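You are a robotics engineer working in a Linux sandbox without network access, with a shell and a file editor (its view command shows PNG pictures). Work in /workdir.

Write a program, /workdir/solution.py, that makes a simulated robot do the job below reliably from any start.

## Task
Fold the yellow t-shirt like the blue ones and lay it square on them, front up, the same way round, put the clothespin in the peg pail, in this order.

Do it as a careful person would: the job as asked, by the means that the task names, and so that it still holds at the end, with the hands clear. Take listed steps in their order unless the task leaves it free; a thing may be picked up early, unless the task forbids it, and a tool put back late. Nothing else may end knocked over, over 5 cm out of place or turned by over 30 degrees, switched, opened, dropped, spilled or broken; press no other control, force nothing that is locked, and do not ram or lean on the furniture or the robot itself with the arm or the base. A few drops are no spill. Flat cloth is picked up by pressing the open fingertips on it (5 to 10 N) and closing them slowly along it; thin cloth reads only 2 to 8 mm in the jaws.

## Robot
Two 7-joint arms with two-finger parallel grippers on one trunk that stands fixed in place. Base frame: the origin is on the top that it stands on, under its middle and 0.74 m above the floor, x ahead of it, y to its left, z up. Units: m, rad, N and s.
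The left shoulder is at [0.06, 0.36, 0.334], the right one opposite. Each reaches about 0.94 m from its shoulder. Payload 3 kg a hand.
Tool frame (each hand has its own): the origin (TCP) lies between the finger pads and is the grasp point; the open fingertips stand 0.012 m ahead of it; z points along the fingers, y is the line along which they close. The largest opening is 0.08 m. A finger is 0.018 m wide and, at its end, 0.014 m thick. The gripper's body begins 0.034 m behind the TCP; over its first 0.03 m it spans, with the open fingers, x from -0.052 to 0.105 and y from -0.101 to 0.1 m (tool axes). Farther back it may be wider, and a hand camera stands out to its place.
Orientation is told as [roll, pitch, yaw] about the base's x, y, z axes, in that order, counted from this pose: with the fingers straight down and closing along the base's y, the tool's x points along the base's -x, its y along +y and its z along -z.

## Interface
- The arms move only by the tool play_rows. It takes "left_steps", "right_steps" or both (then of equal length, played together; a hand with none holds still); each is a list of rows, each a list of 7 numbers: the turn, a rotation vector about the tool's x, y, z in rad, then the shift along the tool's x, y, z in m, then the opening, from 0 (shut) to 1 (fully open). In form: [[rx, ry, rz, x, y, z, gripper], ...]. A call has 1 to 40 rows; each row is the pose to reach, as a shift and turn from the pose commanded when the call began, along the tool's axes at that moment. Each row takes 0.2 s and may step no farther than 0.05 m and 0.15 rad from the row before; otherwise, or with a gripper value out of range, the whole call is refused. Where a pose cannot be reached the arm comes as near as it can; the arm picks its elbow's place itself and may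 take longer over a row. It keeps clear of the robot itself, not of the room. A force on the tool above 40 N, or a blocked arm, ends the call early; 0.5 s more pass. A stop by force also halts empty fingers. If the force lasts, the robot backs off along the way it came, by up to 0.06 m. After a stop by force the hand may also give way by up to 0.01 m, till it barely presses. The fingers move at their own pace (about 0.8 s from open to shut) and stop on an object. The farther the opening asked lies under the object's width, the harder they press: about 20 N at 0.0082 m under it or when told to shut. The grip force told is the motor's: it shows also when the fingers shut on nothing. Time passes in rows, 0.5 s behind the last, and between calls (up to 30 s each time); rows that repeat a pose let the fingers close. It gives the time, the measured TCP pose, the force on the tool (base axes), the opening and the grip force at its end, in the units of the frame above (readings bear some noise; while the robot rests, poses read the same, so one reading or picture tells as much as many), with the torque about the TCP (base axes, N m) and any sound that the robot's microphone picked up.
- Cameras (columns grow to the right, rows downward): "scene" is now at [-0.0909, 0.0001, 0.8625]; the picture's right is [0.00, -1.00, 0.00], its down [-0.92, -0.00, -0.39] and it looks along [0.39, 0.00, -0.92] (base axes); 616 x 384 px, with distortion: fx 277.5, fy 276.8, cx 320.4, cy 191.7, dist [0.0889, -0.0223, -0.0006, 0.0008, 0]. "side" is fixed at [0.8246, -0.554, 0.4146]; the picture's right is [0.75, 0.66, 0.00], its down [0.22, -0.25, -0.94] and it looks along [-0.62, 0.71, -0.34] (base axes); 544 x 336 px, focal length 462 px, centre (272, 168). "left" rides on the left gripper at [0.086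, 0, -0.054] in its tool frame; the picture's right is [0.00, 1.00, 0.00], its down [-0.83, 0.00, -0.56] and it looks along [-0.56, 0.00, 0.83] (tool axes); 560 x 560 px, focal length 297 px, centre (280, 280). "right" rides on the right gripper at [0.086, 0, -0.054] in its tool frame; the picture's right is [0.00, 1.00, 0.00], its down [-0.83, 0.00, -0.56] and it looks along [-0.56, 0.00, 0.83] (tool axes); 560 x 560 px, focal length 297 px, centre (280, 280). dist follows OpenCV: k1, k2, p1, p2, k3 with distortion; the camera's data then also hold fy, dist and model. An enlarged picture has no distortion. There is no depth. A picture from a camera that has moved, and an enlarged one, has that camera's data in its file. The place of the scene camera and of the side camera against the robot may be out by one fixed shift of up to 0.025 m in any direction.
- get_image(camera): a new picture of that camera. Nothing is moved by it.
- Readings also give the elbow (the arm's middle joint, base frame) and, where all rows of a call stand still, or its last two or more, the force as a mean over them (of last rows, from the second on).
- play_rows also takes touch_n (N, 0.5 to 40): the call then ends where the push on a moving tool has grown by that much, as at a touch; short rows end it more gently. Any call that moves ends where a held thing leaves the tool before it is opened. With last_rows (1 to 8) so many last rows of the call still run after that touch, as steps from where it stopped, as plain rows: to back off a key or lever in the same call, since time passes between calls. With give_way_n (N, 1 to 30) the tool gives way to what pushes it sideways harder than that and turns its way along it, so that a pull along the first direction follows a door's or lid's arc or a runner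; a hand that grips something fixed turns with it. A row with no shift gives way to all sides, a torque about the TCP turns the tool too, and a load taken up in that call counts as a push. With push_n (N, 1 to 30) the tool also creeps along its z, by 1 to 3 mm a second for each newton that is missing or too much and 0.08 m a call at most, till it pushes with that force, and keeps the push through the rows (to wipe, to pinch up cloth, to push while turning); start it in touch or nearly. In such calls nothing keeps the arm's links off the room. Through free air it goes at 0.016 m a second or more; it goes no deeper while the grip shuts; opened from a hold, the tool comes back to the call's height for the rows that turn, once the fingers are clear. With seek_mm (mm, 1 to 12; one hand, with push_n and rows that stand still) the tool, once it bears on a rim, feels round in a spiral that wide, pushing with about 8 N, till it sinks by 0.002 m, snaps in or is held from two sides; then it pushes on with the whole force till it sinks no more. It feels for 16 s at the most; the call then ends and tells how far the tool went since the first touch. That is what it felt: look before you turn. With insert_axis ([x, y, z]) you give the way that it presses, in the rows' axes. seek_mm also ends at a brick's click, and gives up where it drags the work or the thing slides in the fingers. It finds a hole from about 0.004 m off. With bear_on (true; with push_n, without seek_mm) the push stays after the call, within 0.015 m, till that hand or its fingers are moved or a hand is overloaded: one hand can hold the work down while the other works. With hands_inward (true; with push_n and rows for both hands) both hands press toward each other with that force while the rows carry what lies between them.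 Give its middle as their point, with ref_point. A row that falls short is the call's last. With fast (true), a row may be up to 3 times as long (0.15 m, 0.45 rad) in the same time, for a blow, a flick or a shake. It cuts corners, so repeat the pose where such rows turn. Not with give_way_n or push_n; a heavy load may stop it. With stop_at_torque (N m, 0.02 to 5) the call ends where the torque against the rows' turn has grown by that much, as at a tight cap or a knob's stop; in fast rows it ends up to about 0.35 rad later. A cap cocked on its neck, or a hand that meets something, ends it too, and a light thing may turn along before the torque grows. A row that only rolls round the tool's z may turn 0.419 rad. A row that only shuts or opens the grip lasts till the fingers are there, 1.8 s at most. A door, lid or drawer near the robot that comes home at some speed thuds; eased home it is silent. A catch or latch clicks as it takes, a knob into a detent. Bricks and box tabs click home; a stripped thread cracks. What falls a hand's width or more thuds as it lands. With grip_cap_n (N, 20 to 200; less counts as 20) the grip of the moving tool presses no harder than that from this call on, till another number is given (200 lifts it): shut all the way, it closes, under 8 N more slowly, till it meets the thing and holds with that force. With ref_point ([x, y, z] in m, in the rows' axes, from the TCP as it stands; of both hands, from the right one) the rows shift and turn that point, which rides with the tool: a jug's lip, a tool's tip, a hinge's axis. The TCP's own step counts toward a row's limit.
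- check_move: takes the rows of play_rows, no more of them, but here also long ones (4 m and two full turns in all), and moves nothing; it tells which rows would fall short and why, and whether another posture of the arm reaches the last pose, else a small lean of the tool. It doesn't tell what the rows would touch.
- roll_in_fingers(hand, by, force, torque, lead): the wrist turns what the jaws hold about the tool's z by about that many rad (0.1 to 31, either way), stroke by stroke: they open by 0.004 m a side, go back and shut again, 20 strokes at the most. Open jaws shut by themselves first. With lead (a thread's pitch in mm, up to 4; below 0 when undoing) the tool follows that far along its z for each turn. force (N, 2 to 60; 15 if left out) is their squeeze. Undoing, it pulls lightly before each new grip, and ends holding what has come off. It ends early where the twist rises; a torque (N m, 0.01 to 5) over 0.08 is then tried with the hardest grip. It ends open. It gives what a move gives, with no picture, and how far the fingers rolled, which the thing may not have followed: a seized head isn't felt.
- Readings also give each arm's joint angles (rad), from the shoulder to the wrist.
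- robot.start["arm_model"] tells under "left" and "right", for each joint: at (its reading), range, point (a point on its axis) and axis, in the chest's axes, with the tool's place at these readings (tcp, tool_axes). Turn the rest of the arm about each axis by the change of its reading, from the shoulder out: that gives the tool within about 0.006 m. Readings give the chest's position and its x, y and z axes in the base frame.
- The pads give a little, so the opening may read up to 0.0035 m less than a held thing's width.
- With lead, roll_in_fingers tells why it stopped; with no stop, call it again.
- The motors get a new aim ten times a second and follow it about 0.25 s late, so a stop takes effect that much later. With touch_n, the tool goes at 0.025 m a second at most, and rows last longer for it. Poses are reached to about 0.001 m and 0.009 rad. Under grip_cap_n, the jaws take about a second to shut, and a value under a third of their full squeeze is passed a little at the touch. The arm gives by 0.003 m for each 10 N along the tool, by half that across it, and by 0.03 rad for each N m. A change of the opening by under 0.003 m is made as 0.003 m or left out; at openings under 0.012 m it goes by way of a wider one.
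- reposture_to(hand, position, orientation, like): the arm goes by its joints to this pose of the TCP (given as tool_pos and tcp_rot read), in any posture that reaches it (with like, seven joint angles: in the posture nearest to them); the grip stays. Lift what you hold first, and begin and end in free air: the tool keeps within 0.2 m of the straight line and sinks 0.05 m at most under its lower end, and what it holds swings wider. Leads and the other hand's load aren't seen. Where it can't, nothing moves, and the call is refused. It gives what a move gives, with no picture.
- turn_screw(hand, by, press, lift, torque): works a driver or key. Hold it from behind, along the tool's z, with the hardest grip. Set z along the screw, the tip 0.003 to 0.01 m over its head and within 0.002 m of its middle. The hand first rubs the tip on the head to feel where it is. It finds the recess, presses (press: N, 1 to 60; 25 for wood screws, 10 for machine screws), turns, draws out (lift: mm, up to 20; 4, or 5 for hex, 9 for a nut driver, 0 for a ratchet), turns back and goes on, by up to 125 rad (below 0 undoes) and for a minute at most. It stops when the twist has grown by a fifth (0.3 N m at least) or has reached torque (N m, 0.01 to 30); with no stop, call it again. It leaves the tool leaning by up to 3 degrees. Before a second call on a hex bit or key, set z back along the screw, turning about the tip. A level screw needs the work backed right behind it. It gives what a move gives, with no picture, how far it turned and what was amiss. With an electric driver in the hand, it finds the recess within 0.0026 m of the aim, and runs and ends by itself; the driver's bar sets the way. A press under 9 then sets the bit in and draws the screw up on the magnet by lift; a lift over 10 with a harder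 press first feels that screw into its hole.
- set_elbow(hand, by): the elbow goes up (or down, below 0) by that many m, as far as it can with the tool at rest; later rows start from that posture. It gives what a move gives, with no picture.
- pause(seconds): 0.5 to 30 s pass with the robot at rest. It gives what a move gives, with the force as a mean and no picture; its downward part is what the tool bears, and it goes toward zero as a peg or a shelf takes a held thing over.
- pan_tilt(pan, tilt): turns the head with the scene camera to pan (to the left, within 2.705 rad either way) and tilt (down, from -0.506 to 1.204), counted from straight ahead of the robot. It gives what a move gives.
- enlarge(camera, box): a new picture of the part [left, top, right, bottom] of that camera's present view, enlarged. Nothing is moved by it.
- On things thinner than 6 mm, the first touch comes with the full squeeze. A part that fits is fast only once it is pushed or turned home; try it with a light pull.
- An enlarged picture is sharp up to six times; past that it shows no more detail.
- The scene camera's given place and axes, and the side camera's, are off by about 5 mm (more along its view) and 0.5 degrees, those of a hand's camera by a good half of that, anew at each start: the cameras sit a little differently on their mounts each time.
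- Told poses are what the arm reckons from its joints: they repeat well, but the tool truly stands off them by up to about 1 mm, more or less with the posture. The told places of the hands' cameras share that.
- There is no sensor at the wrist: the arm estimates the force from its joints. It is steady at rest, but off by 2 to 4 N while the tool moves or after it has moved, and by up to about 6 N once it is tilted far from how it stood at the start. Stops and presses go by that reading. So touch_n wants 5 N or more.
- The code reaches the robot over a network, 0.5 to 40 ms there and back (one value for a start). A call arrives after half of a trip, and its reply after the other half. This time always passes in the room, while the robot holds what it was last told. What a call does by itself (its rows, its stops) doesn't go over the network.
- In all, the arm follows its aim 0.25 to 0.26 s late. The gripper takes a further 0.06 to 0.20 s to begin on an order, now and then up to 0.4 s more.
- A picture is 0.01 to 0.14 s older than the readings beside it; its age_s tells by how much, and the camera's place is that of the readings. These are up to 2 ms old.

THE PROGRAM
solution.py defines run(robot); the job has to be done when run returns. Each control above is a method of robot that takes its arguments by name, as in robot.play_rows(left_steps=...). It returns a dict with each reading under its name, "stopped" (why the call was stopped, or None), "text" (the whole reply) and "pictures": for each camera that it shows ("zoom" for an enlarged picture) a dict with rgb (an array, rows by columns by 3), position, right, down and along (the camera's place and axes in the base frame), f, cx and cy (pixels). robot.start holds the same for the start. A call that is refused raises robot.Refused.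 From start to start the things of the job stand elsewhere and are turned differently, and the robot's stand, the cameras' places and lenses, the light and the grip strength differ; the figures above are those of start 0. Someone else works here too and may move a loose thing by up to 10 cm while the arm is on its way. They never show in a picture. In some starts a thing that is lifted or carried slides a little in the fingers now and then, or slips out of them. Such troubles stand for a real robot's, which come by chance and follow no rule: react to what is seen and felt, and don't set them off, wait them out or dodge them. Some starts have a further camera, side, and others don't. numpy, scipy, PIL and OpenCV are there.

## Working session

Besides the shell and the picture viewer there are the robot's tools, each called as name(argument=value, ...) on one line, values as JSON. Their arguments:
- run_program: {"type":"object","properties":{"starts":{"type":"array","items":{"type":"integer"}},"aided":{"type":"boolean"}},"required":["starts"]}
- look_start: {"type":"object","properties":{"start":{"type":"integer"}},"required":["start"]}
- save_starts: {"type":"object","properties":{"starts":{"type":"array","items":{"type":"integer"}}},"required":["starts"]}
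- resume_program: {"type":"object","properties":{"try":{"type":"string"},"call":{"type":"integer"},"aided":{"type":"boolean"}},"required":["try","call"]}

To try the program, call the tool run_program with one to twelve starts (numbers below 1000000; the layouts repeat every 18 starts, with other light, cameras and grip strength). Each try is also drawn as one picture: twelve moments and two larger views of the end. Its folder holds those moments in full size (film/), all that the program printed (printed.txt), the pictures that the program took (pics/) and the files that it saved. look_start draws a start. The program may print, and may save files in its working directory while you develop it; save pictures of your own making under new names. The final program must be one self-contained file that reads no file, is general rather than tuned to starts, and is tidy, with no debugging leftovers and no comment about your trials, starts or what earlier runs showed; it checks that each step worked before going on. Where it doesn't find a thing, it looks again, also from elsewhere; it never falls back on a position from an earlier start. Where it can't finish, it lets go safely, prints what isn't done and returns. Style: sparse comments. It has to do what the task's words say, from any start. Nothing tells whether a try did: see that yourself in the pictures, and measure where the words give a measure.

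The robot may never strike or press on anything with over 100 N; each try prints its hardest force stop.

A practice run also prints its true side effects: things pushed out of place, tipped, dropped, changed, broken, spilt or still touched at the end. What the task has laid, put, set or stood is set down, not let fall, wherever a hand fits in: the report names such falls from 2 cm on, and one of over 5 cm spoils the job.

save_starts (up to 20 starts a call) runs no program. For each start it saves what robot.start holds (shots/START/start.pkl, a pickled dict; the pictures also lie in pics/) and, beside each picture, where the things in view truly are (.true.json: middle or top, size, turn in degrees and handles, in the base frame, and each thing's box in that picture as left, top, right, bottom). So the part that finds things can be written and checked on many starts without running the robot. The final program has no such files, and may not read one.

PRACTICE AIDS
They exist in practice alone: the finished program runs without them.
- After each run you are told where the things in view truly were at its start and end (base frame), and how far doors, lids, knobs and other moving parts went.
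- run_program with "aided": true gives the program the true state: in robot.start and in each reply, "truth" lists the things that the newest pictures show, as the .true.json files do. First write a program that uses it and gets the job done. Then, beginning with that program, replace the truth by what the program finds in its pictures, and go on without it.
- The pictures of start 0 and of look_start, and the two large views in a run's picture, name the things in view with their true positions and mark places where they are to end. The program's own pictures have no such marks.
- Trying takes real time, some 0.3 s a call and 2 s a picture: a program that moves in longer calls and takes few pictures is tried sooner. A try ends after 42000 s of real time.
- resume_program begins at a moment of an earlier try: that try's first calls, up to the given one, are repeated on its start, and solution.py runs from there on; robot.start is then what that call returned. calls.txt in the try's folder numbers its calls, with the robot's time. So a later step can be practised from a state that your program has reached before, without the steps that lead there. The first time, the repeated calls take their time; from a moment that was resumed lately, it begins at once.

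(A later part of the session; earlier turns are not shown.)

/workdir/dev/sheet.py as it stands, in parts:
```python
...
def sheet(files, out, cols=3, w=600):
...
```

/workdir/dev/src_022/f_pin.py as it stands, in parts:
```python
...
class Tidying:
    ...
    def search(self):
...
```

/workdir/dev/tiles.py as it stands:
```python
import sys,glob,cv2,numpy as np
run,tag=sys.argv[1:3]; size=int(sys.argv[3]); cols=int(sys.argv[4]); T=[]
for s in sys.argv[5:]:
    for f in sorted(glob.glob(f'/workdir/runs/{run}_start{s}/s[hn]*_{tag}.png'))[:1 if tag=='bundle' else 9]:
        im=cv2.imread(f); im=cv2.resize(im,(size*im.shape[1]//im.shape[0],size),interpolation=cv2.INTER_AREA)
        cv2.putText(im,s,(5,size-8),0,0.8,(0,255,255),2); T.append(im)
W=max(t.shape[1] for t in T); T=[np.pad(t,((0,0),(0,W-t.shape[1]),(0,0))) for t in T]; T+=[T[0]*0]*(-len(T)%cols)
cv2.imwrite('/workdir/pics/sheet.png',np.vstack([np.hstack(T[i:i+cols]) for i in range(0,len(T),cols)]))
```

View /workdir/pics/sheet.png

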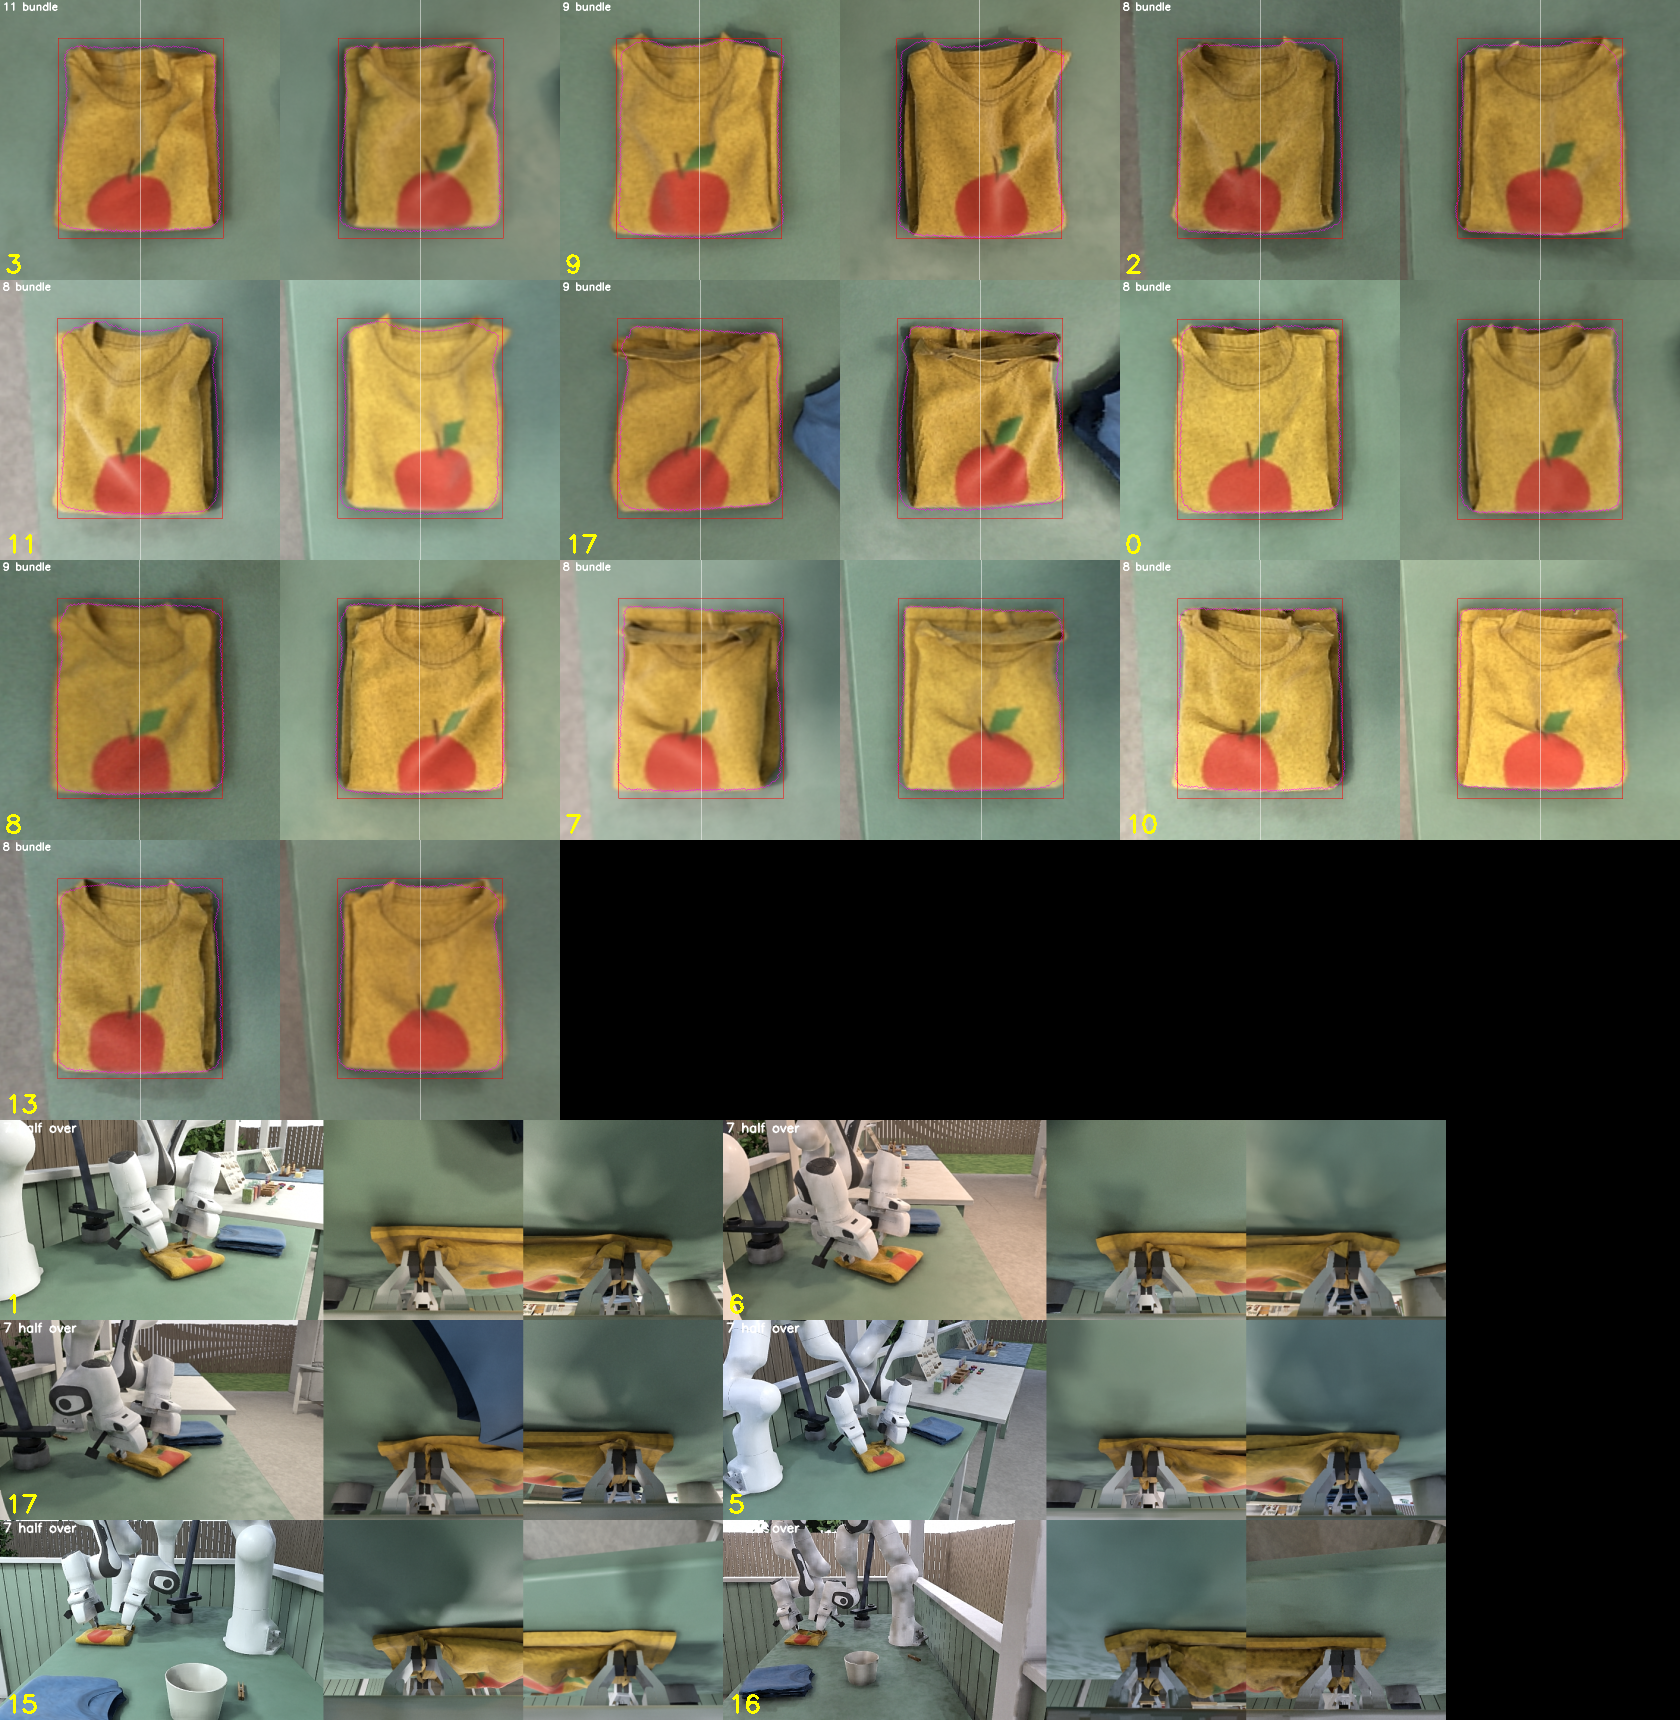

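```bash
cd /workdir/runs/023_start14; grep "## plan\|## side" log.txt | head -3; sed -n '/show 3 turned/,/snap 6/p' log.txt | cut -c1-330 | head -36; grep -B12 "show 3 turned" log.txt | cut -c1-200; ls *.png
```

```text
## plan risk=1.338 at=[0.61, -0.16] angle=150.000 side=1 order=-1 least=0.017 which=[40  1  0 50]
## side sleeve=[0.341, 0.188] hem=[0.342, 0.188] area=0.114
## side sleeve=[0.341, 0.187] hem=[0.344, 0.185] area=0.114
-- show 3 turned frame [0.61, -0.16] 150.0
## side sleeve=[0.341, 0.188] hem=[0.342, 0.188] area=0.114
## check text=left hand would fall short: row 5, 7, 9, 10 (row 5: the arm would meet the other arm; short by 0.011 m and 0.0 rad; another posture of the arm reaches the last pose)
righ
## home 
t=38.5 wall=720 rows=1 stop=None
    l [0.263, -0.006, 0.35, -0.003, 0.0, -0.52]  err 0.001/0.00 F [-1.0, 2.0, 0.0] op 0.0354 q [0.31, -0.53, 0.68, 2.44, 0.36, 1.16, 0.24] e [-0.06, 0.34, 0.64]
t=39.2 wall=722 rows=1 stop=None
    r [0.539, -0.166, 0.35, 0.004, 0.0, 2.621]  err 0.000/0.00 F [-1.0, -0.0, -2.0] op 0.0354 q [0.98, -0.12, -0.58, 2.14, -0.08, 1.11, -2.18] e [0.11, -0.36, 0.66]
t=41.6 wall=728 rows=0 stop=None
    l [0.59, 0.27, 0.24, 0.0, 0.0, 0.002]  F [-1.0, 1.0, 2.0] op 0.0354 q [0.04, 0.08, 0.13, 2.22, -0.01, 0.84, 0.18] e [0.17, 0.34, 0.64]
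    r [0.539, -0.166, 0.35, 0.004, 0.0, 2.621]  F [-1.0, 0.0, -1.0] op 0.0354 q [0.98, -0.12, -0.58, 2.14, -0.08, 1.11, -2.18] e [0.11, -0.36, 0.66]
t=45.9 wall=739 rows=0 stop=None
    l [0.589, 0.271, 0.24, 0.0, 0.0, 0.002]  F [-1.0, 1.0, 2.0] op 0.0354 q [0.04, 0.08, 0.13, 2.22, -0.01, 0.84, 0.18] e [0.17, 0.34, 0.64]
    r [0.562, -0.105, 0.272, 0.003, 0.0, 0.002]  F [-1.0, -0.0, -1.0] op 0.0354 q [0.38, 0.11, 0.09, 2.09, -0.01, 0.94, 0.48] e [0.16, -0.31, 0.64]
t=52.6 wall=759 rows=28 stop=None
    l [0.342, 0.033, 0.202, -0.003, -0.004, -0.319]  err 0.128/0.19 F [-1.0, 0.0, 1.0] op 0.0354 q [0.38, -0.15, 0.49, 2.6, 0.11, 0.67, 0.46] e [0.07, 0.31, 0.66]
    r [0.434, -0.067, 0.212, 0.0, -0.187, 1.69]  err 0.157/0.95 F [-1.0, -0.0, -1.0] op 0.0354 q [1.78, -0.16, -1.17, 2.52, 0.03, 0.59, -1.1] e [0.14, -0.36, 0.65]
    TEXT time: 52.6 | left_tool_pos: [0.3417, 0.0326, 0.2016] | left_tcp_rot: [-0.003, -0.004, -0.319] | left_contact_force: [-1.2, 0.5, 1.1] | left_wrist_torque: [-0.08, -0.24, 0.05] | left_opening: 0.0354 | left_grasp_force: 0.1 | left_joint angles: [0.384, -0.148, 0.487, 2.602, 0.113, 0.67, 0.457] | left_elbow: [0.0689, 0.314
fold side: a hand didn't get where it should
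-- snap 4 failed
t=53.7 wall=766 rows=2 stop=None
    l [0.342, 0.033, 0.202, -0.003, -0.004, -0.319]  err 0.000/0.00 F [-1.0, 0.0, 1.0] op 0.0354 q [0.38, -0.15, 0.49, 2.6, 0.11, 0.67, 0.46] e [0.07, 0.31, 0.66]
    r [0.434, -0.067, 0.212, 0.0, -0.188, 1.69]  err 0.000/0.00 F [-1.0, -0.0, -1.0] op 0.0354 q [1.78, -0.16, -1.17, 2.52, 0.03, 0.59, -1.1] e [0.14, -0.36, 0.65]
t=54.4 wall=768 rows=1 stop=None
    l [0.342, 0.033, 0.202, -0.003, -0.004, -0.319]  err 0.000/0.00 F [-1.0, 0.0, 1.0] op 0.0354 q [0.38, -0.15, 0.49, 2.6, 0.11, 0.67, 0.46] e [0.07, 0.31, 0.66]
t=55.1 wall=770 rows=1 stop=None
    r [0.434, -0.067, 0.212, 0.0, -0.188, 1.69]  err 0.000/0.00 F [-1.0, -0.0, -1.0] op 0.0354 q [1.78, -0.16, -1.17, 2.52, 0.03, 0.59, -1.1] e [0.14, -0.36, 0.65]
t=58.2 wall=780 rows=0 stop=None
    l [0.342, 0.032, 0.202, -0.003, -0.004, -0.319]  F [-1.0, 0.0, 1.0] op 0.0354 q [0.38, -0.15, 0.49, 2.6, 0.11, 0.67, 0.46] e [0.07, 0.31, 0.66]
    r [0.562, -0.105, 0.271, -0.002, 0.004, 0.002]  F [-1.0, 0.0, -1.0] op 0.0354 q [0.42, 0.11, 0.04, 2.09, -0.0, 0.94, 0.47] e [0.16, -0.31, 0.64]
t=60.3 wall=785 rows=0 stop=None
    l [0.59, 0.27, 0.241, 0.002, 0.0, -0.005]  F [-2.0, 1.0, 1.0] op 0.0354 q [0.04, 0.08, 0.13, 2.22, -0.02, 0.84, 0.18] e [0.17, 0.34, 0.64]
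    r [0.562, -0.106, 0.272, -0.002, 0.004, 0.004]  F [-2.0, -1.0, 0.0] op 0.0354 q [0.42, 0.11, 0.04, 2.09, -0.0, 0.94, 0.47] e [0.16, -0.31, 0.64]
## check text=every row is in reach
t=66.4 wall=803 rows=24 stop=None
    l [0.18, -0.073, 0.24, -0.002, 0.002, -0.527]  err 0.001/0.00 F [-0.0, 1.0, 0.0] op 0.0022 q [0.57, -0.22, 0.73, 2.51, 0.2, 0.8, 0.62] e [0.02, 0.32, 0.66]
    r [0.516, -0.268, 0.24, -0.003, 0.15, 2.614]  err 0.001/0.00 F [-1.0, -1.0, -1.0] op 0.0034 q [0.96, -0.21, -0.75, 2.53, -0.39, 0.68, -2.11] e [0.1, -0.4, 0.66]
t=32.7 wall=662 rows=12 stop=None
    l [0.298, 0.13, 0.023, 0.0, -0.005, -0.522]  err 0.001/0.00 F [-1.0, 1.0, -0.0] op 0.0022 q [0.57, 0.29, 0.02, 2.83, -0.72, 0.01, 0.79] e [0.2, 0.27, 0.61]
    r [0.634, -0.063, 0.024, 0.0, 0.148, 2.622]  err 0.001/0.00 F [-1.0, -2.0, 0.0] op 0.0034 q [0.89, 0.8, -0.4, 1.85, 0.33, 0.49, -2.29] e [0.26, -0.16, 0.5]
t=34.9 wall=705 rows=7 stop=None
    l [0.352, 0.12, 0.113, 0.0, -0.003, -0.522]  err 0.000/0.00 F [-1.0, 0.0, -1.0] op 0.0323 q [0.04, -0.01, 0.65, 2.8, 0.02, 0.35, 0.15] e [0.12, 0.31, 0.65]
    r [0.689, -0.074, 0.114, 0.0, 0.147, 2.62]  err 0.000/0.00 F [-0.0, 0.0, -1.0] op 0.0323 q [0.85, 0.73, -0.46, 1.7, 0.27, 0.7, -2.31] e [0.26, -0.18, 0.52]
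## check text=every row is in reach
t=37.3 wall=713 rows=9 stop=None
    l [0.262, -0.006, 0.351, -0.003, -0.002, -0.522]  err 0.001/0.00 F [-1.0, 2.0, 0.0] op 0.0354 q [0.31, -0.53, 0.68, 2.44, 0.36, 1.16, 0.25] e [-0.06, 0.34, 0.64]
    r [0.539, -0.166, 0.35, 0.002, 0.0, 2.621]  err 0.001/0.00 F [-2.0, -0.0, -2.0] op 0.0354 q [0.98, -0.12, -0.58, 2.14, -0.08, 1.11, -2.18] e [0.11, -0.36, 0.66]
-- show 3 turned frame [0.61, -0.16] 150.0
film.png
show_01_shirt.png
show_03_turned.png
show_05_turned.png
show_07_turned.png
show_09_turned.png
snap_02_pinched.png
snap_04_failed.png
snap_06_failed.png
snap_08_failed.png
snap_10_failed.png
```

```bash
cd /workdir/runs/023_start15; sed -n '/## laid/,$p' log.txt | grep -v "pin?\|## check\|^    r " | cut -c1-200 | head -60; ls *.png; python /workdir/dev/tiles.py 023 failed 300 1 15; cp /workdir/pics/sheet.png /workdir/pics/a.png;  python /workdir/dev/tiles.py 023 failed 300 1 14 5; cd /workdir/dev; python -c "
import cv2,numpy as np
a,b=cv2.imread('../pics/a.png')[:600],cv2.imread('../pics/sheet.png'); b=np.vstack([b[:600],b[1200:1500]]); W=max(a.shape[1],b.shape[1])
cv2.imwrite('../pics/sheet.png',np.vstack([np.pad(t,((0,0),(0,W-t.shape[1]),(0,0))) for t in (a,b)]))"
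```

```text
## laid length=0.208 width=0.178 off=[0.004, -0.005] turn=-2.963 pile=[0.207, 0.183] corner=0.013 square=True
t=155.8 wall=3836 rows=26 stop=None
    l [0.54, 0.36, 0.38, -0.004, 0.004, -3.141]  err 0.000/0.00 F [1.0, 1.0, -2.0] op 0.0356 q [0.46, -0.26, -0.43, 2.21, -0.12, 1.18, -3.05] e [0.07, 0.39, 0.66]
## pail at=[0.478, 0.484] score=1.973
t=158.1 wall=3844 rows=6 stop=None
## grasp hand=left grip=[-0.6, 0.0, 0.0]
t=166.1 wall=3884 rows=32 stop=None
    l [0.342, 0.504, 0.073, -0.005, 0.0, -0.026]  err 0.001/0.00 F [1.0, -0.0, -0.0] op 0.0506 q [-0.19, 0.02, -0.26, 2.97, 0.07, 0.15, -0.55] e [0.14, 0.4, 0.65]
## pin at=[0.332, 0.507] angle=32.005 shift=0.008
t=167.4 wall=3890 rows=3 stop=None
    l [0.332, 0.506, 0.03, 0.002, 0.001, -0.042]  err 0.001/0.00 F [1.0, 0.0, 1.0] op 0.0506 q [-0.41, 0.23, 0.03, 2.93, 0.43, -0.02, -0.84] e [0.2, 0.42, 0.62]
t=168.9 wall=3895 rows=4 stop=stopped in row 4 (left hand): the force on the tool changed by as much as was asked; the commanded pose now lies on the row's line, as far along as the tool got
    l [0.332, 0.507, 0.022, 0.014, 0.0, -0.04]  err 0.008/0.01 F [0.0, -0.0, 1.0] op 0.0506 q [-0.43, 0.28, 0.06, 2.92, 0.43, -0.07, -0.84] e [0.21, 0.42, 0.62]
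    TEXT time: 168.9 | left_tool_pos: [0.3315, 0.5071, 0.0215] | left_tcp_rot: [0.014, 0.0, -0.04] | left_contact_force: [0.0, -0.1, 0.6] | left_wrist_torque: [0.12, -0.02, 0.09] | left_opening: 0.050
put away: a move was stopped: stopped in row 4 (left hand): the force on the tool changed by as much as was asked; the commanded pose now lies on the row's line, as far along as the tool got
-- snap 14 failed
t=170.4 wall=3904 rows=2 stop=None
    l [0.332, 0.507, 0.022, -0.002, 0.004, -0.04]  err 0.000/0.02 F [1.0, 1.0, -0.0] op 0.0337 q [-0.46, 0.27, 0.07, 2.92, 0.42, -0.05, -0.85] e [0.21, 0.43, 0.62]
t=171.9 wall=3908 rows=4 stop=None
    l [0.333, 0.507, 0.2, -0.002, 0.002, -0.04]  err 0.001/0.00 F [1.0, -1.0, -2.0] op 0.0337 q [-0.26, -0.54, -0.29, 2.96, -0.22, 0.71, -0.38] e [-0.04, 0.36, 0.65]
t=172.7 wall=3910 rows=1 stop=None
t=174.2 wall=3915 rows=0 stop=None
    l [0.309, 0.452, 0.323, 0.0, -0.004, -0.0]  F [1.0, 1.0, -0.0] op 0.0337 q [0.11, -1.04, -0.42, 2.86, -0.38, 1.3, -0.0] e [-0.17, 0.42, 0.56]
t=180.1 wall=3930 rows=0 stop=None
    l [0.309, 0.452, 0.324, 0.0, 0.0, 0.0]  F [1.0, 0.0, -0.0] op 0.0337 q [0.11, -1.04, -0.42, 2.86, -0.37, 1.3, -0.0] e [-0.17, 0.42, 0.56]
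t=187.2 wall=3949 rows=33 stop=None
    l [0.54, 0.36, 0.38, -0.003, -0.002, -3.145]  err 0.000/0.00 F [-1.0, 1.0, -1.0] op 0.0367 q [1.4, -0.72, -1.13, 2.16, -0.66, 1.39, -2.62] e [0.1, 0.55, 0.59]
## pail at=[0.478, 0.484] score=2.134
t=190.4 wall=3962 rows=6 stop=None
## grasp hand=left grip=[2.942, 0.6, -0.02]
t=194.6 wall=3974 rows=15 stop=stopped in row 15 (left hand): the arm was blocked; the commanded pose is now the measured one
    l [0.369, 0.57, 0.07, 0.016, 0.604, -2.663]  err 0.009/0.02 F [-1.0, -0.0, 1.0] op 0.0397 q [0.95, -0.71, -1.98, 2.73, -2.63, 0.43, -1.34] e [-0.01, 0.59, 0.55]
    TEXT time: 194.6 | left_tool_pos: [0.3691, 0.5703, 0.0704] | left_tcp_rot: [0.016, 0.604, -2.663] | left_contact_force: [-0.8, -0.3, 0.9] | left_wrist_torque: [-0.03, -0.06, 0.16] | left_opening: 
put away: a move was stopped: stopped in row 15 (left hand): the arm was blocked; the commanded pose is now the measured one
-- snap 15 failed
t=195.9 wall=3982 rows=2 stop=None
    l [0.369, 0.571, 0.07, 0.016, 0.604, -2.662]  err 0.001/0.00 F [-1.0, -0.0, 2.0] op 0.0337 q [0.95, -0.71, -1.98, 2.72, -2.63, 0.43, -1.34] e [-0.01, 0.59, 0.55]
t=197.7 wall=3987 rows=4 stop=None
    l [0.41, 0.6, 0.199, 0.014, 0.604, -2.66]  err 0.002/0.00 F [-1.0, -1.0, 1.0] op 0.0337 q [0.47, -0.22, -1.35, 2.61, -2.19, -0.06, -1.39] e [0.05, 0.45, 0.65]
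t=199.2 wall=3992 rows=1 stop=None
t=202.3 wall=3999 rows=0 stop=None
    l [0.308, 0.452, 0.324, 0.002, 0.0, -0.002]  F [2.0, 1.0, -0.0] op 0.0337 q [0.12, -1.05, -0.42, 2.86, -0.38, 1.31, 0.0] e [-0.17, 0.42, 0.56]
t=208.2 wall=4012 rows=0 stop=None
    l [0.309, 0.452, 0.324, 0.002, 0.0, 0.0]  F [2.0, 1.0, -1.0] op 0.0337 q [0.12, -1.04, -0.42, 2.86, -0.38, 1.3, 0.0] e [-0.17, 0.42, 0.56]
t=215.3 wall=4033 rows=33 stop=None
    l [0.54, 0.36, 0.38, 0.0, -0.005, -3.14]  err 0.000/0.00 F [1.0, -0.0, -0.0] op 0.0367 q [1.39, -0.72, -1.13, 2.16, -0.65, 1.39, -2.62] e [0.1, 0.55, 0.6]
## pail at=[0.478, 0.484] score=2.113
t=217.7 wall=4045 rows=6 stop=None
## grasp hand=left grip=[2.942, 0.6, -0.02]
t=222.0 wall=4059 rows=15 stop=stopped in row 15 (left hand): the arm was blocked; the commanded pose is now the measured one
    l [0.369, 0.571, 0.07, 0.01, 0.604, -2.662]  err 0.008/0.01 F [-0.0, 2.0, 0.0] op 0.0397 q [0.96, -0.71, -1.98, 2.72, -2.63, 0.43, -1.33] e [-0.01, 0.59, 0.55]
    TEXT time: 222.0 | left_tool_pos: [0.3686, 0.5712, 0.0695] | left_tcp_rot: [0.01, 0.604, -2.662] | left_contact_force: [-0.2, 1.7, 0.0] | left_wrist_torque: [0.0, -0.04, 0.01] | left_opening: 0.03
put away: a move was stopped: stopped in row 15 (left hand): the arm was blocked; the commanded pose is now the measured one
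-- snap 16 failed
t=223.3 wall=4066 rows=2 stop=None
    l [0.369, 0.571, 0.07, 0.012, 0.604, -2.662]  err 0.000/0.00 F [0.0, 2.0, 0.0] op 0.0337 q [0.95, -0.71, -1.98, 2.72, -2.63, 0.43, -1.33] e [-0.01, 0.59, 0.55]
t=224.6 wall=4071 rows=4 stop=None
    l [0.41, 0.601, 0.2, 0.012, 0.601, -2.66]  err 0.002/0.00 F [1.0, -1.0, -0.0] op 0.0337 q [0.46, -0.2, -1.33, 2.6, -2.19, -0.07, -1.38] e [0.06, 0.45, 0.65]
t=225.4 wall=4073 rows=1 stop=None
t=228.5 wall=4082 rows=0 stop=None
film.png
show_01_shirt.png
show_03_turned.png
show_05_strip.png
show_08_bundle.png
show_13_laid.png
snap_02_pinched.png
snap_04_pinched.png
snap_06_pinched.png
snap_07_half_over.png
snap_09_pinched.png
snap_10_peel.png
snap_11_above_pile.png
snap_12_on_pile.png
snap_14_failed.png
snap_15_failed.png
snap_16_failed.png
snap_17_failed.png
snap_18_failed.png
```

View /workdir/pics/sheet.png

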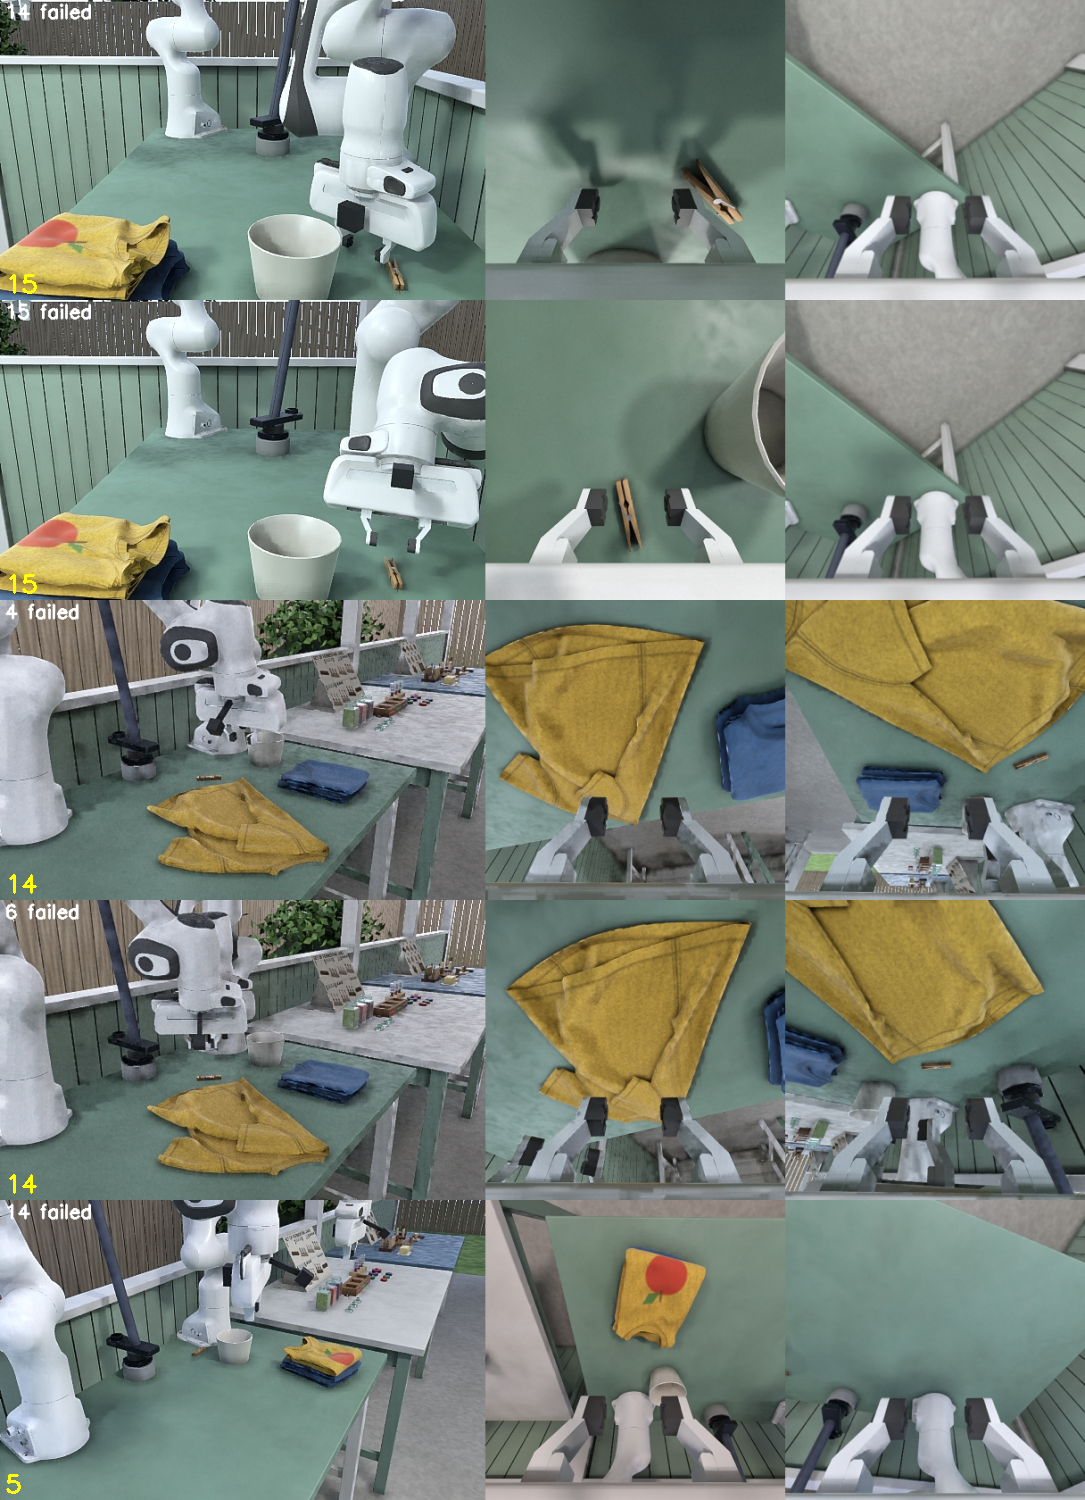

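```bash
cd /workdir/runs/023_start14; sed -n '/show 1 shirt/,/show 3 turned/p' log.txt | grep -v "## check\|^righ" | cut -c1-150 | head -40; ls film; python - <<'EOF'
import cv2,glob,numpy as np
a=cv2.imread('show_03_turned.png'); b=cv2.imread('snap_02_pinched.png')
fs=sorted(glob.glob('film/*'))[1:4]; T=np.hstack([cv2.resize(cv2.imread(f),(560,int(560*cv2.imread(f).shape[0]/cv2.imread(f).shape[1]))) for f in fs])
W=max(a.shape[1],b.shape[1],T.shape[1])
cv2.imwrite('/workdir/pics/sheet.png',np.vstack([np.pad(t,((0,0),(0,W-t.shape[1]),(0,0))) for t in (b,a,T)]))
EOF
```

```text
-- show 1 shirt frame [0.16, -0.16] 2.0
## pile lines=[0.843, 0.156]
## pail at=[0.244, 0.322] score=0.646
## room table=[0.673, 0.0] angle=0.029 pail=[0.244, 0.322] error=[0.015, -0.01, 0.0]
## plan risk=1.338 at=[0.61, -0.16] angle=150.000 side=1 order=-1 least=0.017 which=[40  1  0 50]
t=14.0 wall=51 rows=16 stop=None
    l [0.588, -0.017, 0.179, -0.004, 0.001, -3.11]  err 0.000/0.00 F [-1.0, 1.0, 1.0] op 0.0355 q [0.4, 0.49, 0.24, 1.82, -0.15, 0.86, -2.4] e [0.25, 
    r [0.201, -0.03, 0.179, -0.005, 0.148, 0.03]  err 0.001/0.01 F [-1.0, -2.0, -1.0] op 0.0365 q [0.58, -0.3, 0.59, 2.78, 0.45, 0.74, 0.76] e [0.01, 
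t=15.3 wall=55 rows=4 stop=None
    l [0.576, -0.045, 0.069, 0.005, -0.003, -3.106]  err 0.001/0.00 F [-1.0, 1.0, 1.0] op 0.0355 q [0.48, 0.7, 0.19, 1.78, -0.19, 0.68, -2.33] e [0.29
    r [0.188, -0.058, 0.069, 0.004, 0.152, 0.035]  err 0.001/0.00 F [1.0, 0.0, -0.0] op 0.0365 q [0.54, 0.08, 0.62, 2.88, 0.34, 0.27, 0.79] e [0.12, -
## moved? stray=0.000
t=16.7 wall=70 rows=3 stop=None
    l [0.573, -0.053, 0.019, -0.002, 0.0, -3.105]  err 0.001/0.00 F [0.0, 0.0, 1.0] op 0.0355 q [0.51, 0.81, 0.18, 1.73, -0.22, 0.62, -2.29] e [0.3, 0
    r [0.185, -0.069, 0.019, 0.0, 0.145, 0.042]  err 0.001/0.01 F [-2.0, -1.0, 0.0] op 0.0365 q [0.69, 0.3, 0.41, 2.88, 0.14, 0.07, 0.9] e [0.17, -0.2
t=18.2 wall=120 rows=0 stop=stopped in row 5 (right hand): the force on the tool passed its limit at 40 N (the readings are from after the stop); the 
    l [0.573, -0.054, 0.015, 0.0, 0.002, -3.103]  F [-1.0, 1.0, 3.0] op 0.0229 q [0.52, 0.82, 0.17, 1.72, -0.22, 0.61, -2.29] e [0.3, 0.21, 0.49]
    r [0.185, -0.068, 0.016, -0.003, 0.14, 0.039]  F [-0.0, -0.0, 2.0] op 0.0237 q [0.73, 0.31, 0.37, 2.87, 0.14, 0.05, 0.91] e [0.17, -0.22, 0.61]
    TEXT time: 18.2 | left_tool_pos: [0.5733, -0.0543, 0.0154] | left_tcp_rot: [0.0, 0.002, -3.103] | left_contact_force: [-1.4, 0.7, 2.6] | left_mean
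t=19.3 wall=169 rows=0 stop=None
    l [0.573, -0.055, 0.015, 0.0, 0.002, -3.103]  F [-2.0, 0.0, 3.0] op 0.0022 q [0.52, 0.82, 0.17, 1.72, -0.22, 0.61, -2.29] e [0.3, 0.21, 0.49]
    r [0.185, -0.068, 0.016, -0.003, 0.138, 0.039]  F [-1.0, -1.0, 4.0] op 0.0035 q [0.73, 0.31, 0.37, 2.87, 0.14, 0.05, 0.92] e [0.17, -0.22, 0.61]
-- snap 2 pinched
t=21.9 wall=267 rows=10 stop=None
    l [0.579, -0.064, 0.379, -0.002, 0.0, -3.103]  err 0.001/0.00 F [-1.0, 2.0, -0.0] op 0.0022 q [0.44, 0.38, 0.31, 1.45, -0.12, 1.33, -2.35] e [0.22
    r [0.191, -0.08, 0.38, -0.005, 0.14, 0.039]  err 0.002/0.00 F [-2.0, -0.0, -2.0] op 0.0035 q [0.53, -0.83, 0.42, 2.59, 0.4, 1.46, 0.7] e [-0.11, -
t=27.5 wall=446 rows=25 stop=None
    l [0.152, -0.133, 0.375, 0.0, 0.0, -0.701]  err 0.000/0.00 F [1.0, -1.0, 1.0] op 0.0022 q [0.6, -0.23, 0.74, 2.14, 0.17, 1.17, 0.55] e [0.02, 0.32
    r [0.45, -0.382, 0.373, 0.0, 0.15, 2.444]  err 0.002/0.00 F [-0.0, 0.0, -1.0] op 0.0034 q [0.69, -0.72, -0.6, 2.53, -0.54, 1.19, -2.05] e [-0.03, 
t=29.8 wall=531 rows=9 stop=None
    l [0.18, -0.073, 0.24, -0.002, 0.002, -0.527]  err 0.001/0.00 F [-0.0, 1.0, 0.0] op 0.0022 q [0.57, -0.22, 0.73, 2.51, 0.2, 0.8, 0.62] e [0.02, 0.
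    r [0.516, -0.268, 0.24, -0.003, 0.15, 2.614]  err 0.001/0.00 F [-1.0, -1.0, -1.0] op 0.0034 q [0.96, -0.21, -0.75, 2.53, -0.39, 0.68, -2.11] e [0.
t=32.7 wall=662 rows=12 stop=None
    l [0.298, 0.13, 0.023, 0.0, -0.005, -0.522]  err 0.001/0.00 F [-1.0, 1.0, -0.0] op 0.0022 q [0.57, 0.29, 0.02, 2.83, -0.72, 0.01, 0.79] e [0.2, 0.
    r [0.634, -0.063, 0.024, 0.0, 0.148, 2.622]  err 0.001/0.00 F [-1.0, -2.0, 0.0] op 0.0034 q [0.89, 0.8, -0.4, 1.85, 0.33, 0.49, -2.29] e [0.26, -0
t=34.9 wall=705 rows=7 stop=None
    l [0.352, 0.12, 0.113, 0.0, -0.003, -0.522]  err 0.000/0.00 F [-1.0, 0.0, -1.0] op 0.0323 q [0.04, -0.01, 0.65, 2.8, 0.02, 0.35, 0.15] e [0.12, 0.
    r [0.689, -0.074, 0.114, 0.0, 0.147, 2.62]  err 0.000/0.00 F [-0.0, 0.0, -1.0] op 0.0323 q [0.85, 0.73, -0.46, 1.7, 0.27, 0.7, -2.31] e [0.26, -0.
t=37.3 wall=713 rows=9 stop=None
    l [0.262, -0.006, 0.351, -0.003, -0.002, -0.522]  err 0.001/0.00 F [-1.0, 2.0, 0.0] op 0.0354 q [0.31, -0.53, 0.68, 2.44, 0.36, 1.16, 0.25] e [-0.
00_0s.png
01_10s.png
02_22s.png
03_38s.png
04_53s.png
05_66s.png
06_80s.png
07_91s.png
08_105s.png
09_127s.png
10_143s.png
11_152s.png
```

View /workdir/pics/sheet.png

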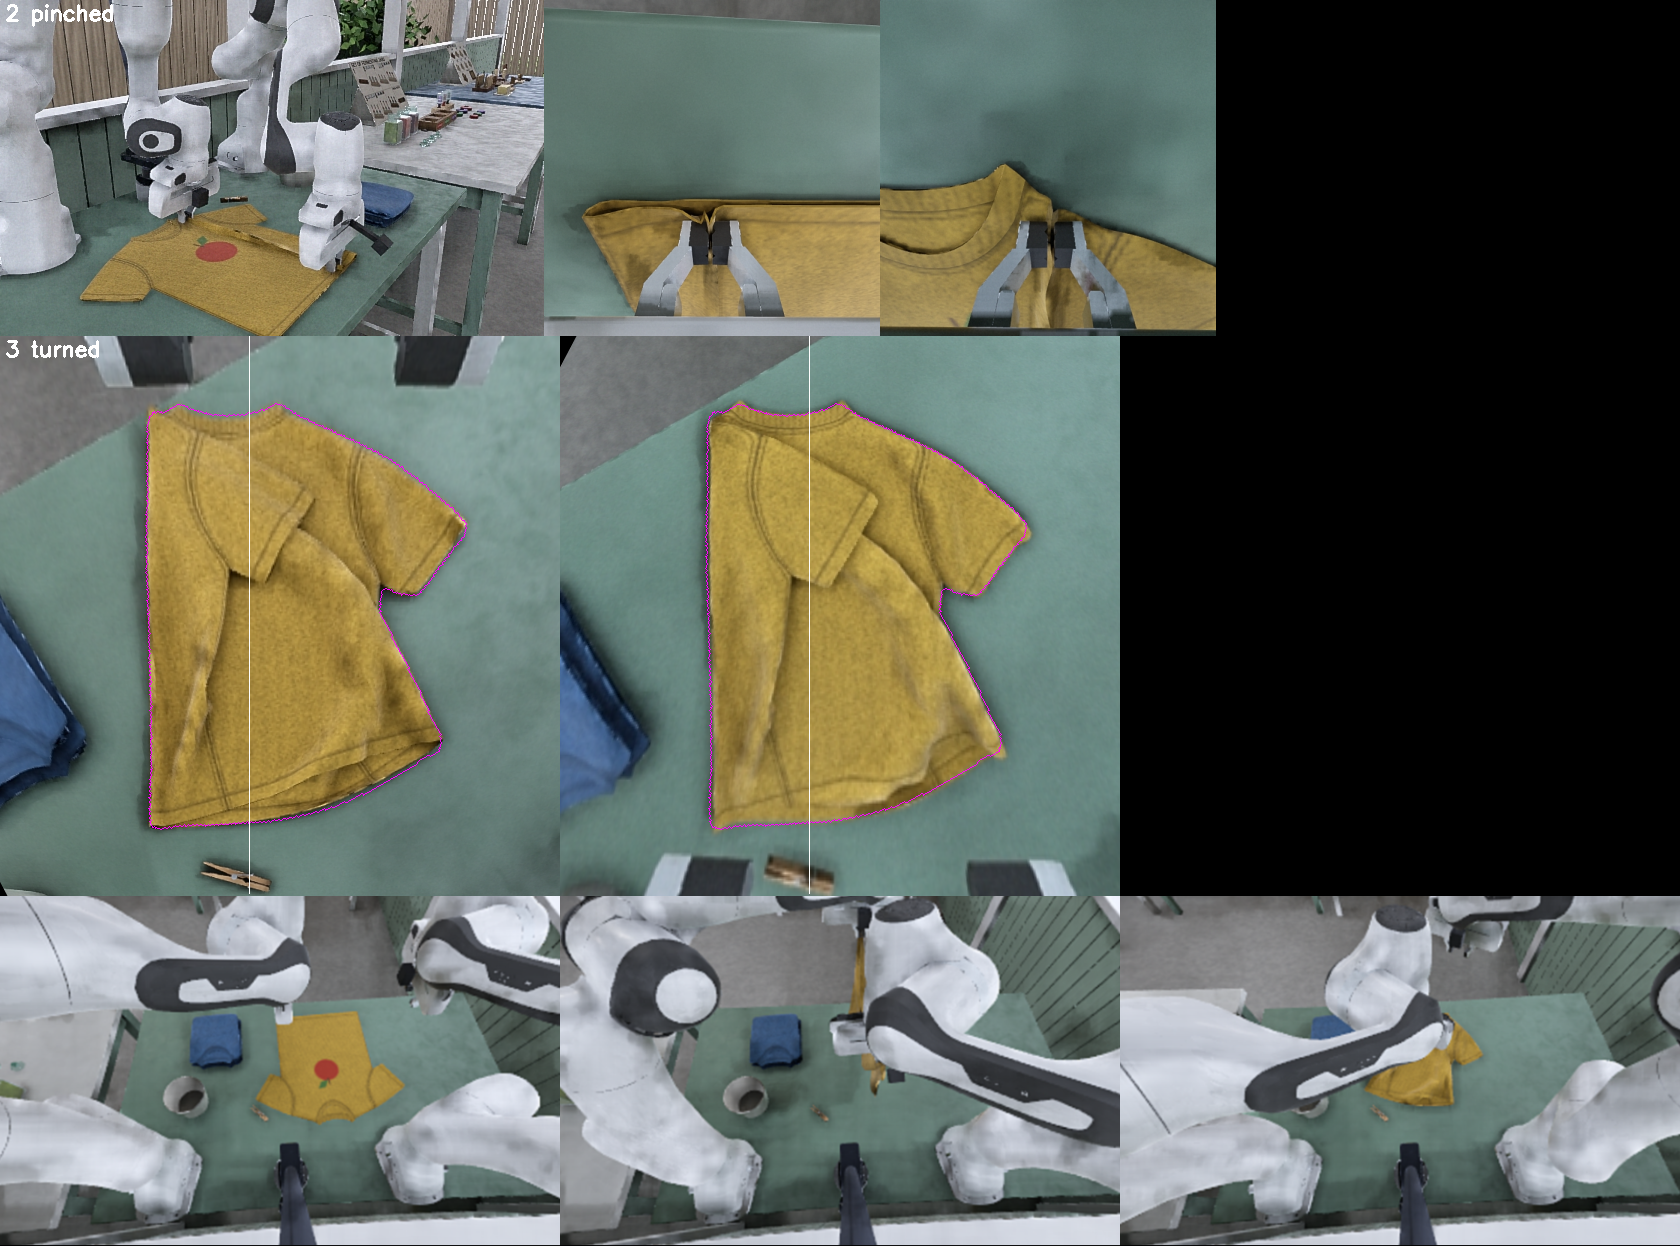

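```bash
cd /workdir/dev; cat > grips2.py <<'EOF'
import sys,glob,re
for run in sys.argv[1:]:
  for d in sorted(glob.glob(f'/workdir/runs/{run}_start*')):
    try: L=open(d+'/log.txt').read().split('\n')
    except: continue
    out=[];stage='?'
    order=next((re.search(r'order=(-?1)',l).group(1) for l in L if '## plan risk' in l),'?')
    for i,l in enumerate(L):
        m=re.match(r'-- show \d+ (\w+)',l)
        if m: stage={'shirt':'G1','turned':'S','strip':'G2','bundle':'G3'}.get(m.group(1),'x')
        if re.match(r'-- snap \d+ pinched',l) and stage!='G3':
            op=lambda ls,h:[1000*float(re.search(r'op ([\d.]+)',x).group(1)) for x in ls if x.startswith('    '+h+' ')]
            stop='!' if any('stopped in' in x for x in L[i-8:i]) else ' '
            a=[op(L[i-5:i],h)[-1] for h in 'lr']; b=[(op(L[i:i+8],h) or [0])[0] for h in 'lr']
            if order=='-1' and stage!='G2': a,b=a[::-1],b[::-1]
            out.append('%s%s %.1f>%.1f %.1f>%.1f'%(stage,stop,a[0],b[0],a[1],b[1]))
    print(d.split('/')[-1].ljust(12),' | '.join(out))
EOF
echo "shoulder hem"; python grips2.py 019 020 021 023; python tiles.py 023 turned 220 4 0 9 17 1 5 6 12 15 16;  cp ../pics/sheet.png ../pics/a.png; python tiles.py 021 turned 220 4 3 9 2 11 17 0 8 7 10 13;  python -c "
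import cv2,numpy as np
a,b=cv2.imread('../pics/a.png'),cv2.imread('../pics/sheet.png'); W=max(a.shape[1],b.shape[1])
cv2.imwrite('../pics/sheet.png',np.vstack([np.pad(t,((0,0),(0,W-t.shape[1]),(0,0))) for t in (a,b)]))"
```

```text
shoulder hem
019_start0   G1  4.6>4.6 5.3>5.1
019_start10  G1  4.2>4.1 3.6>3.6 | S  2.2>2.2 4.6>4.3
019_start11  G1  3.6>3.6 4.0>4.0 | S  2.2>2.2 3.4>3.2
019_start16  G1  4.2>4.2 3.4>3.0 | S  1.9>1.9 3.4>3.4 | G2  3.4>3.0 1.9>1.9
019_start2   G1  2.6>2.6 3.5>3.5 | S  2.2>2.2 2.5>2.6
019_start3   G1  3.1>3.1 3.9>3.8 | S  4.3>4.3 3.4>3.4
019_start4   G1  4.5>4.5 5.0>5.0
019_start7   G1  3.6>3.4 4.3>4.1 | S  5.3>5.0 4.6>4.3 | G2  4.3>3.8 5.0>2.4
019_start8   G1! 4.4>4.2 4.8>4.8
019_start9   
020_start0   G1  3.5>3.5 4.6>4.6 | S  3.9>3.9 5.1>4.4
020_start10  G1  4.2>4.1 5.0>4.8 | S! 3.8>3.8 4.3>2.8 | G2  3.4>3.2 2.3>2.3
020_start11  G1  3.6>3.6 4.0>4.0 | S  2.2>2.2 2.8>2.8
020_start13  G1  4.6>4.6 3.6>3.6 | S  2.3>2.3 4.0>4.0
020_start2   G1  2.9>2.9 3.4>3.4 | S  2.2>2.2 4.8>4.7
020_start3   G1! 3.8>3.8 4.9>4.8 | S  4.3>4.3 5.3>5.2
020_start4   G1  4.5>4.2 5.6>5.6 | S  3.4>2.2 4.8>2.8 | G2  4.5>2.5 2.5>2.5
020_start7   G1  3.6>3.6 4.3>4.1 | S  2.4>2.4 4.3>2.9
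020_start8   G1  4.6>4.4 4.8>4.6 | S  2.0>2.0 2.8>2.8 | G2  4.8>4.8 2.0>2.0
020_start9   G1  3.2>3.2 3.8>3.8 | G1  3.2>3.2 3.8>3.8 | S  4.6>4.6 4.2>4.2
021_start0   G1  3.2>3.2 4.1>4.1 | S  4.4>4.4 4.4>4.4 | G2  5.3>5.3 6.2>2.3
021_start10  G1  4.2>4.2 3.6>3.6 | S  2.2>2.2 4.8>4.7 | G2  4.9>4.6 2.3>2.2
021_start11  G1  3.6>3.6 4.0>4.0 | S  4.0>3.8 4.4>4.0 | G2  2.4>2.4 4.6>4.4
021_start13  G1  4.6>4.6 4.0>4.0 | S  3.0>3.0 4.0>4.0 | G2  3.3>2.0 4.3>4.0
021_start17  G1  3.1>3.1 4.4>4.3 | S  4.3>4.2 4.1>2.6 | G2  4.2>3.8 4.7>1.9
021_start2   G1  3.7>3.7 3.4>3.4 | S  2.2>2.2 3.8>3.8 | G2  5.5>5.4 3.8>2.2
021_start3   G1  3.9>3.9 4.1>4.1 | S  3.6>3.6 5.0>5.0 | G2  4.9>4.9 0.0>0.0 | G2  4.2>4.1 5.2>2.9
021_start7   G1  5.0>3.1 4.3>4.1 | S  2.4>2.4 2.6>2.4 | G2  6.5>4.8 4.8>2.4
021_start8   G1! 4.4>4.4 4.8>4.8 | S  2.0>2.0 4.0>3.8 | G2  5.0>5.0 1.6>1.6
021_start9   G1  5.3>3.5 5.3>4.9 | S  2.4>2.4 4.6>4.6 | G2  2.4>2.4 3.5>2.1
023_start0   G1! 3.2>3.2 4.6>4.6 | S  3.9>2.3 4.6>4.4 | G2  7.4>3.5 6.9>3.0
023_start1   G1  4.6>4.6 5.2>5.0 | S  2.2>2.2 3.6>3.6 | G2  4.6>4.2 3.8>2.2
023_start12  G1  4.1>4.1 4.1>4.1 | S  2.3>2.3 4.4>2.5 | G2  3.2>3.0 2.8>2.5
023_start14  G1! 3.5>3.5 2.2>2.2
023_start15  G1  5.0>3.5 5.4>5.1 | S  2.5>2.5 4.2>4.2 | G2  3.9>3.9 3.9>2.4
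023_start16  G1  4.6>4.2 3.4>3.4 | S  1.9>1.9 3.0>3.0 | G2  2.7>2.7 1.9>1.9
023_start17  G1  3.0>3.0 4.2>4.2 | S  3.8>3.8 4.9>4.8 | G2  5.0>4.3 2.6>2.6
023_start5   G1  3.2>3.2 5.1>4.8 | S  3.7>2.3 4.1>2.8 | G2  5.5>4.1 5.5>2.8
023_start6   G1  3.8>3.8 4.3>4.3 | S  4.0>2.3 5.4>5.0 | G2  5.0>4.9 5.2>2.2
023_start9   G1  3.8>3.8 3.8>3.8 | S  2.4>2.4 4.6>4.6 | G2  3.5>3.5 4.6>2.8
```

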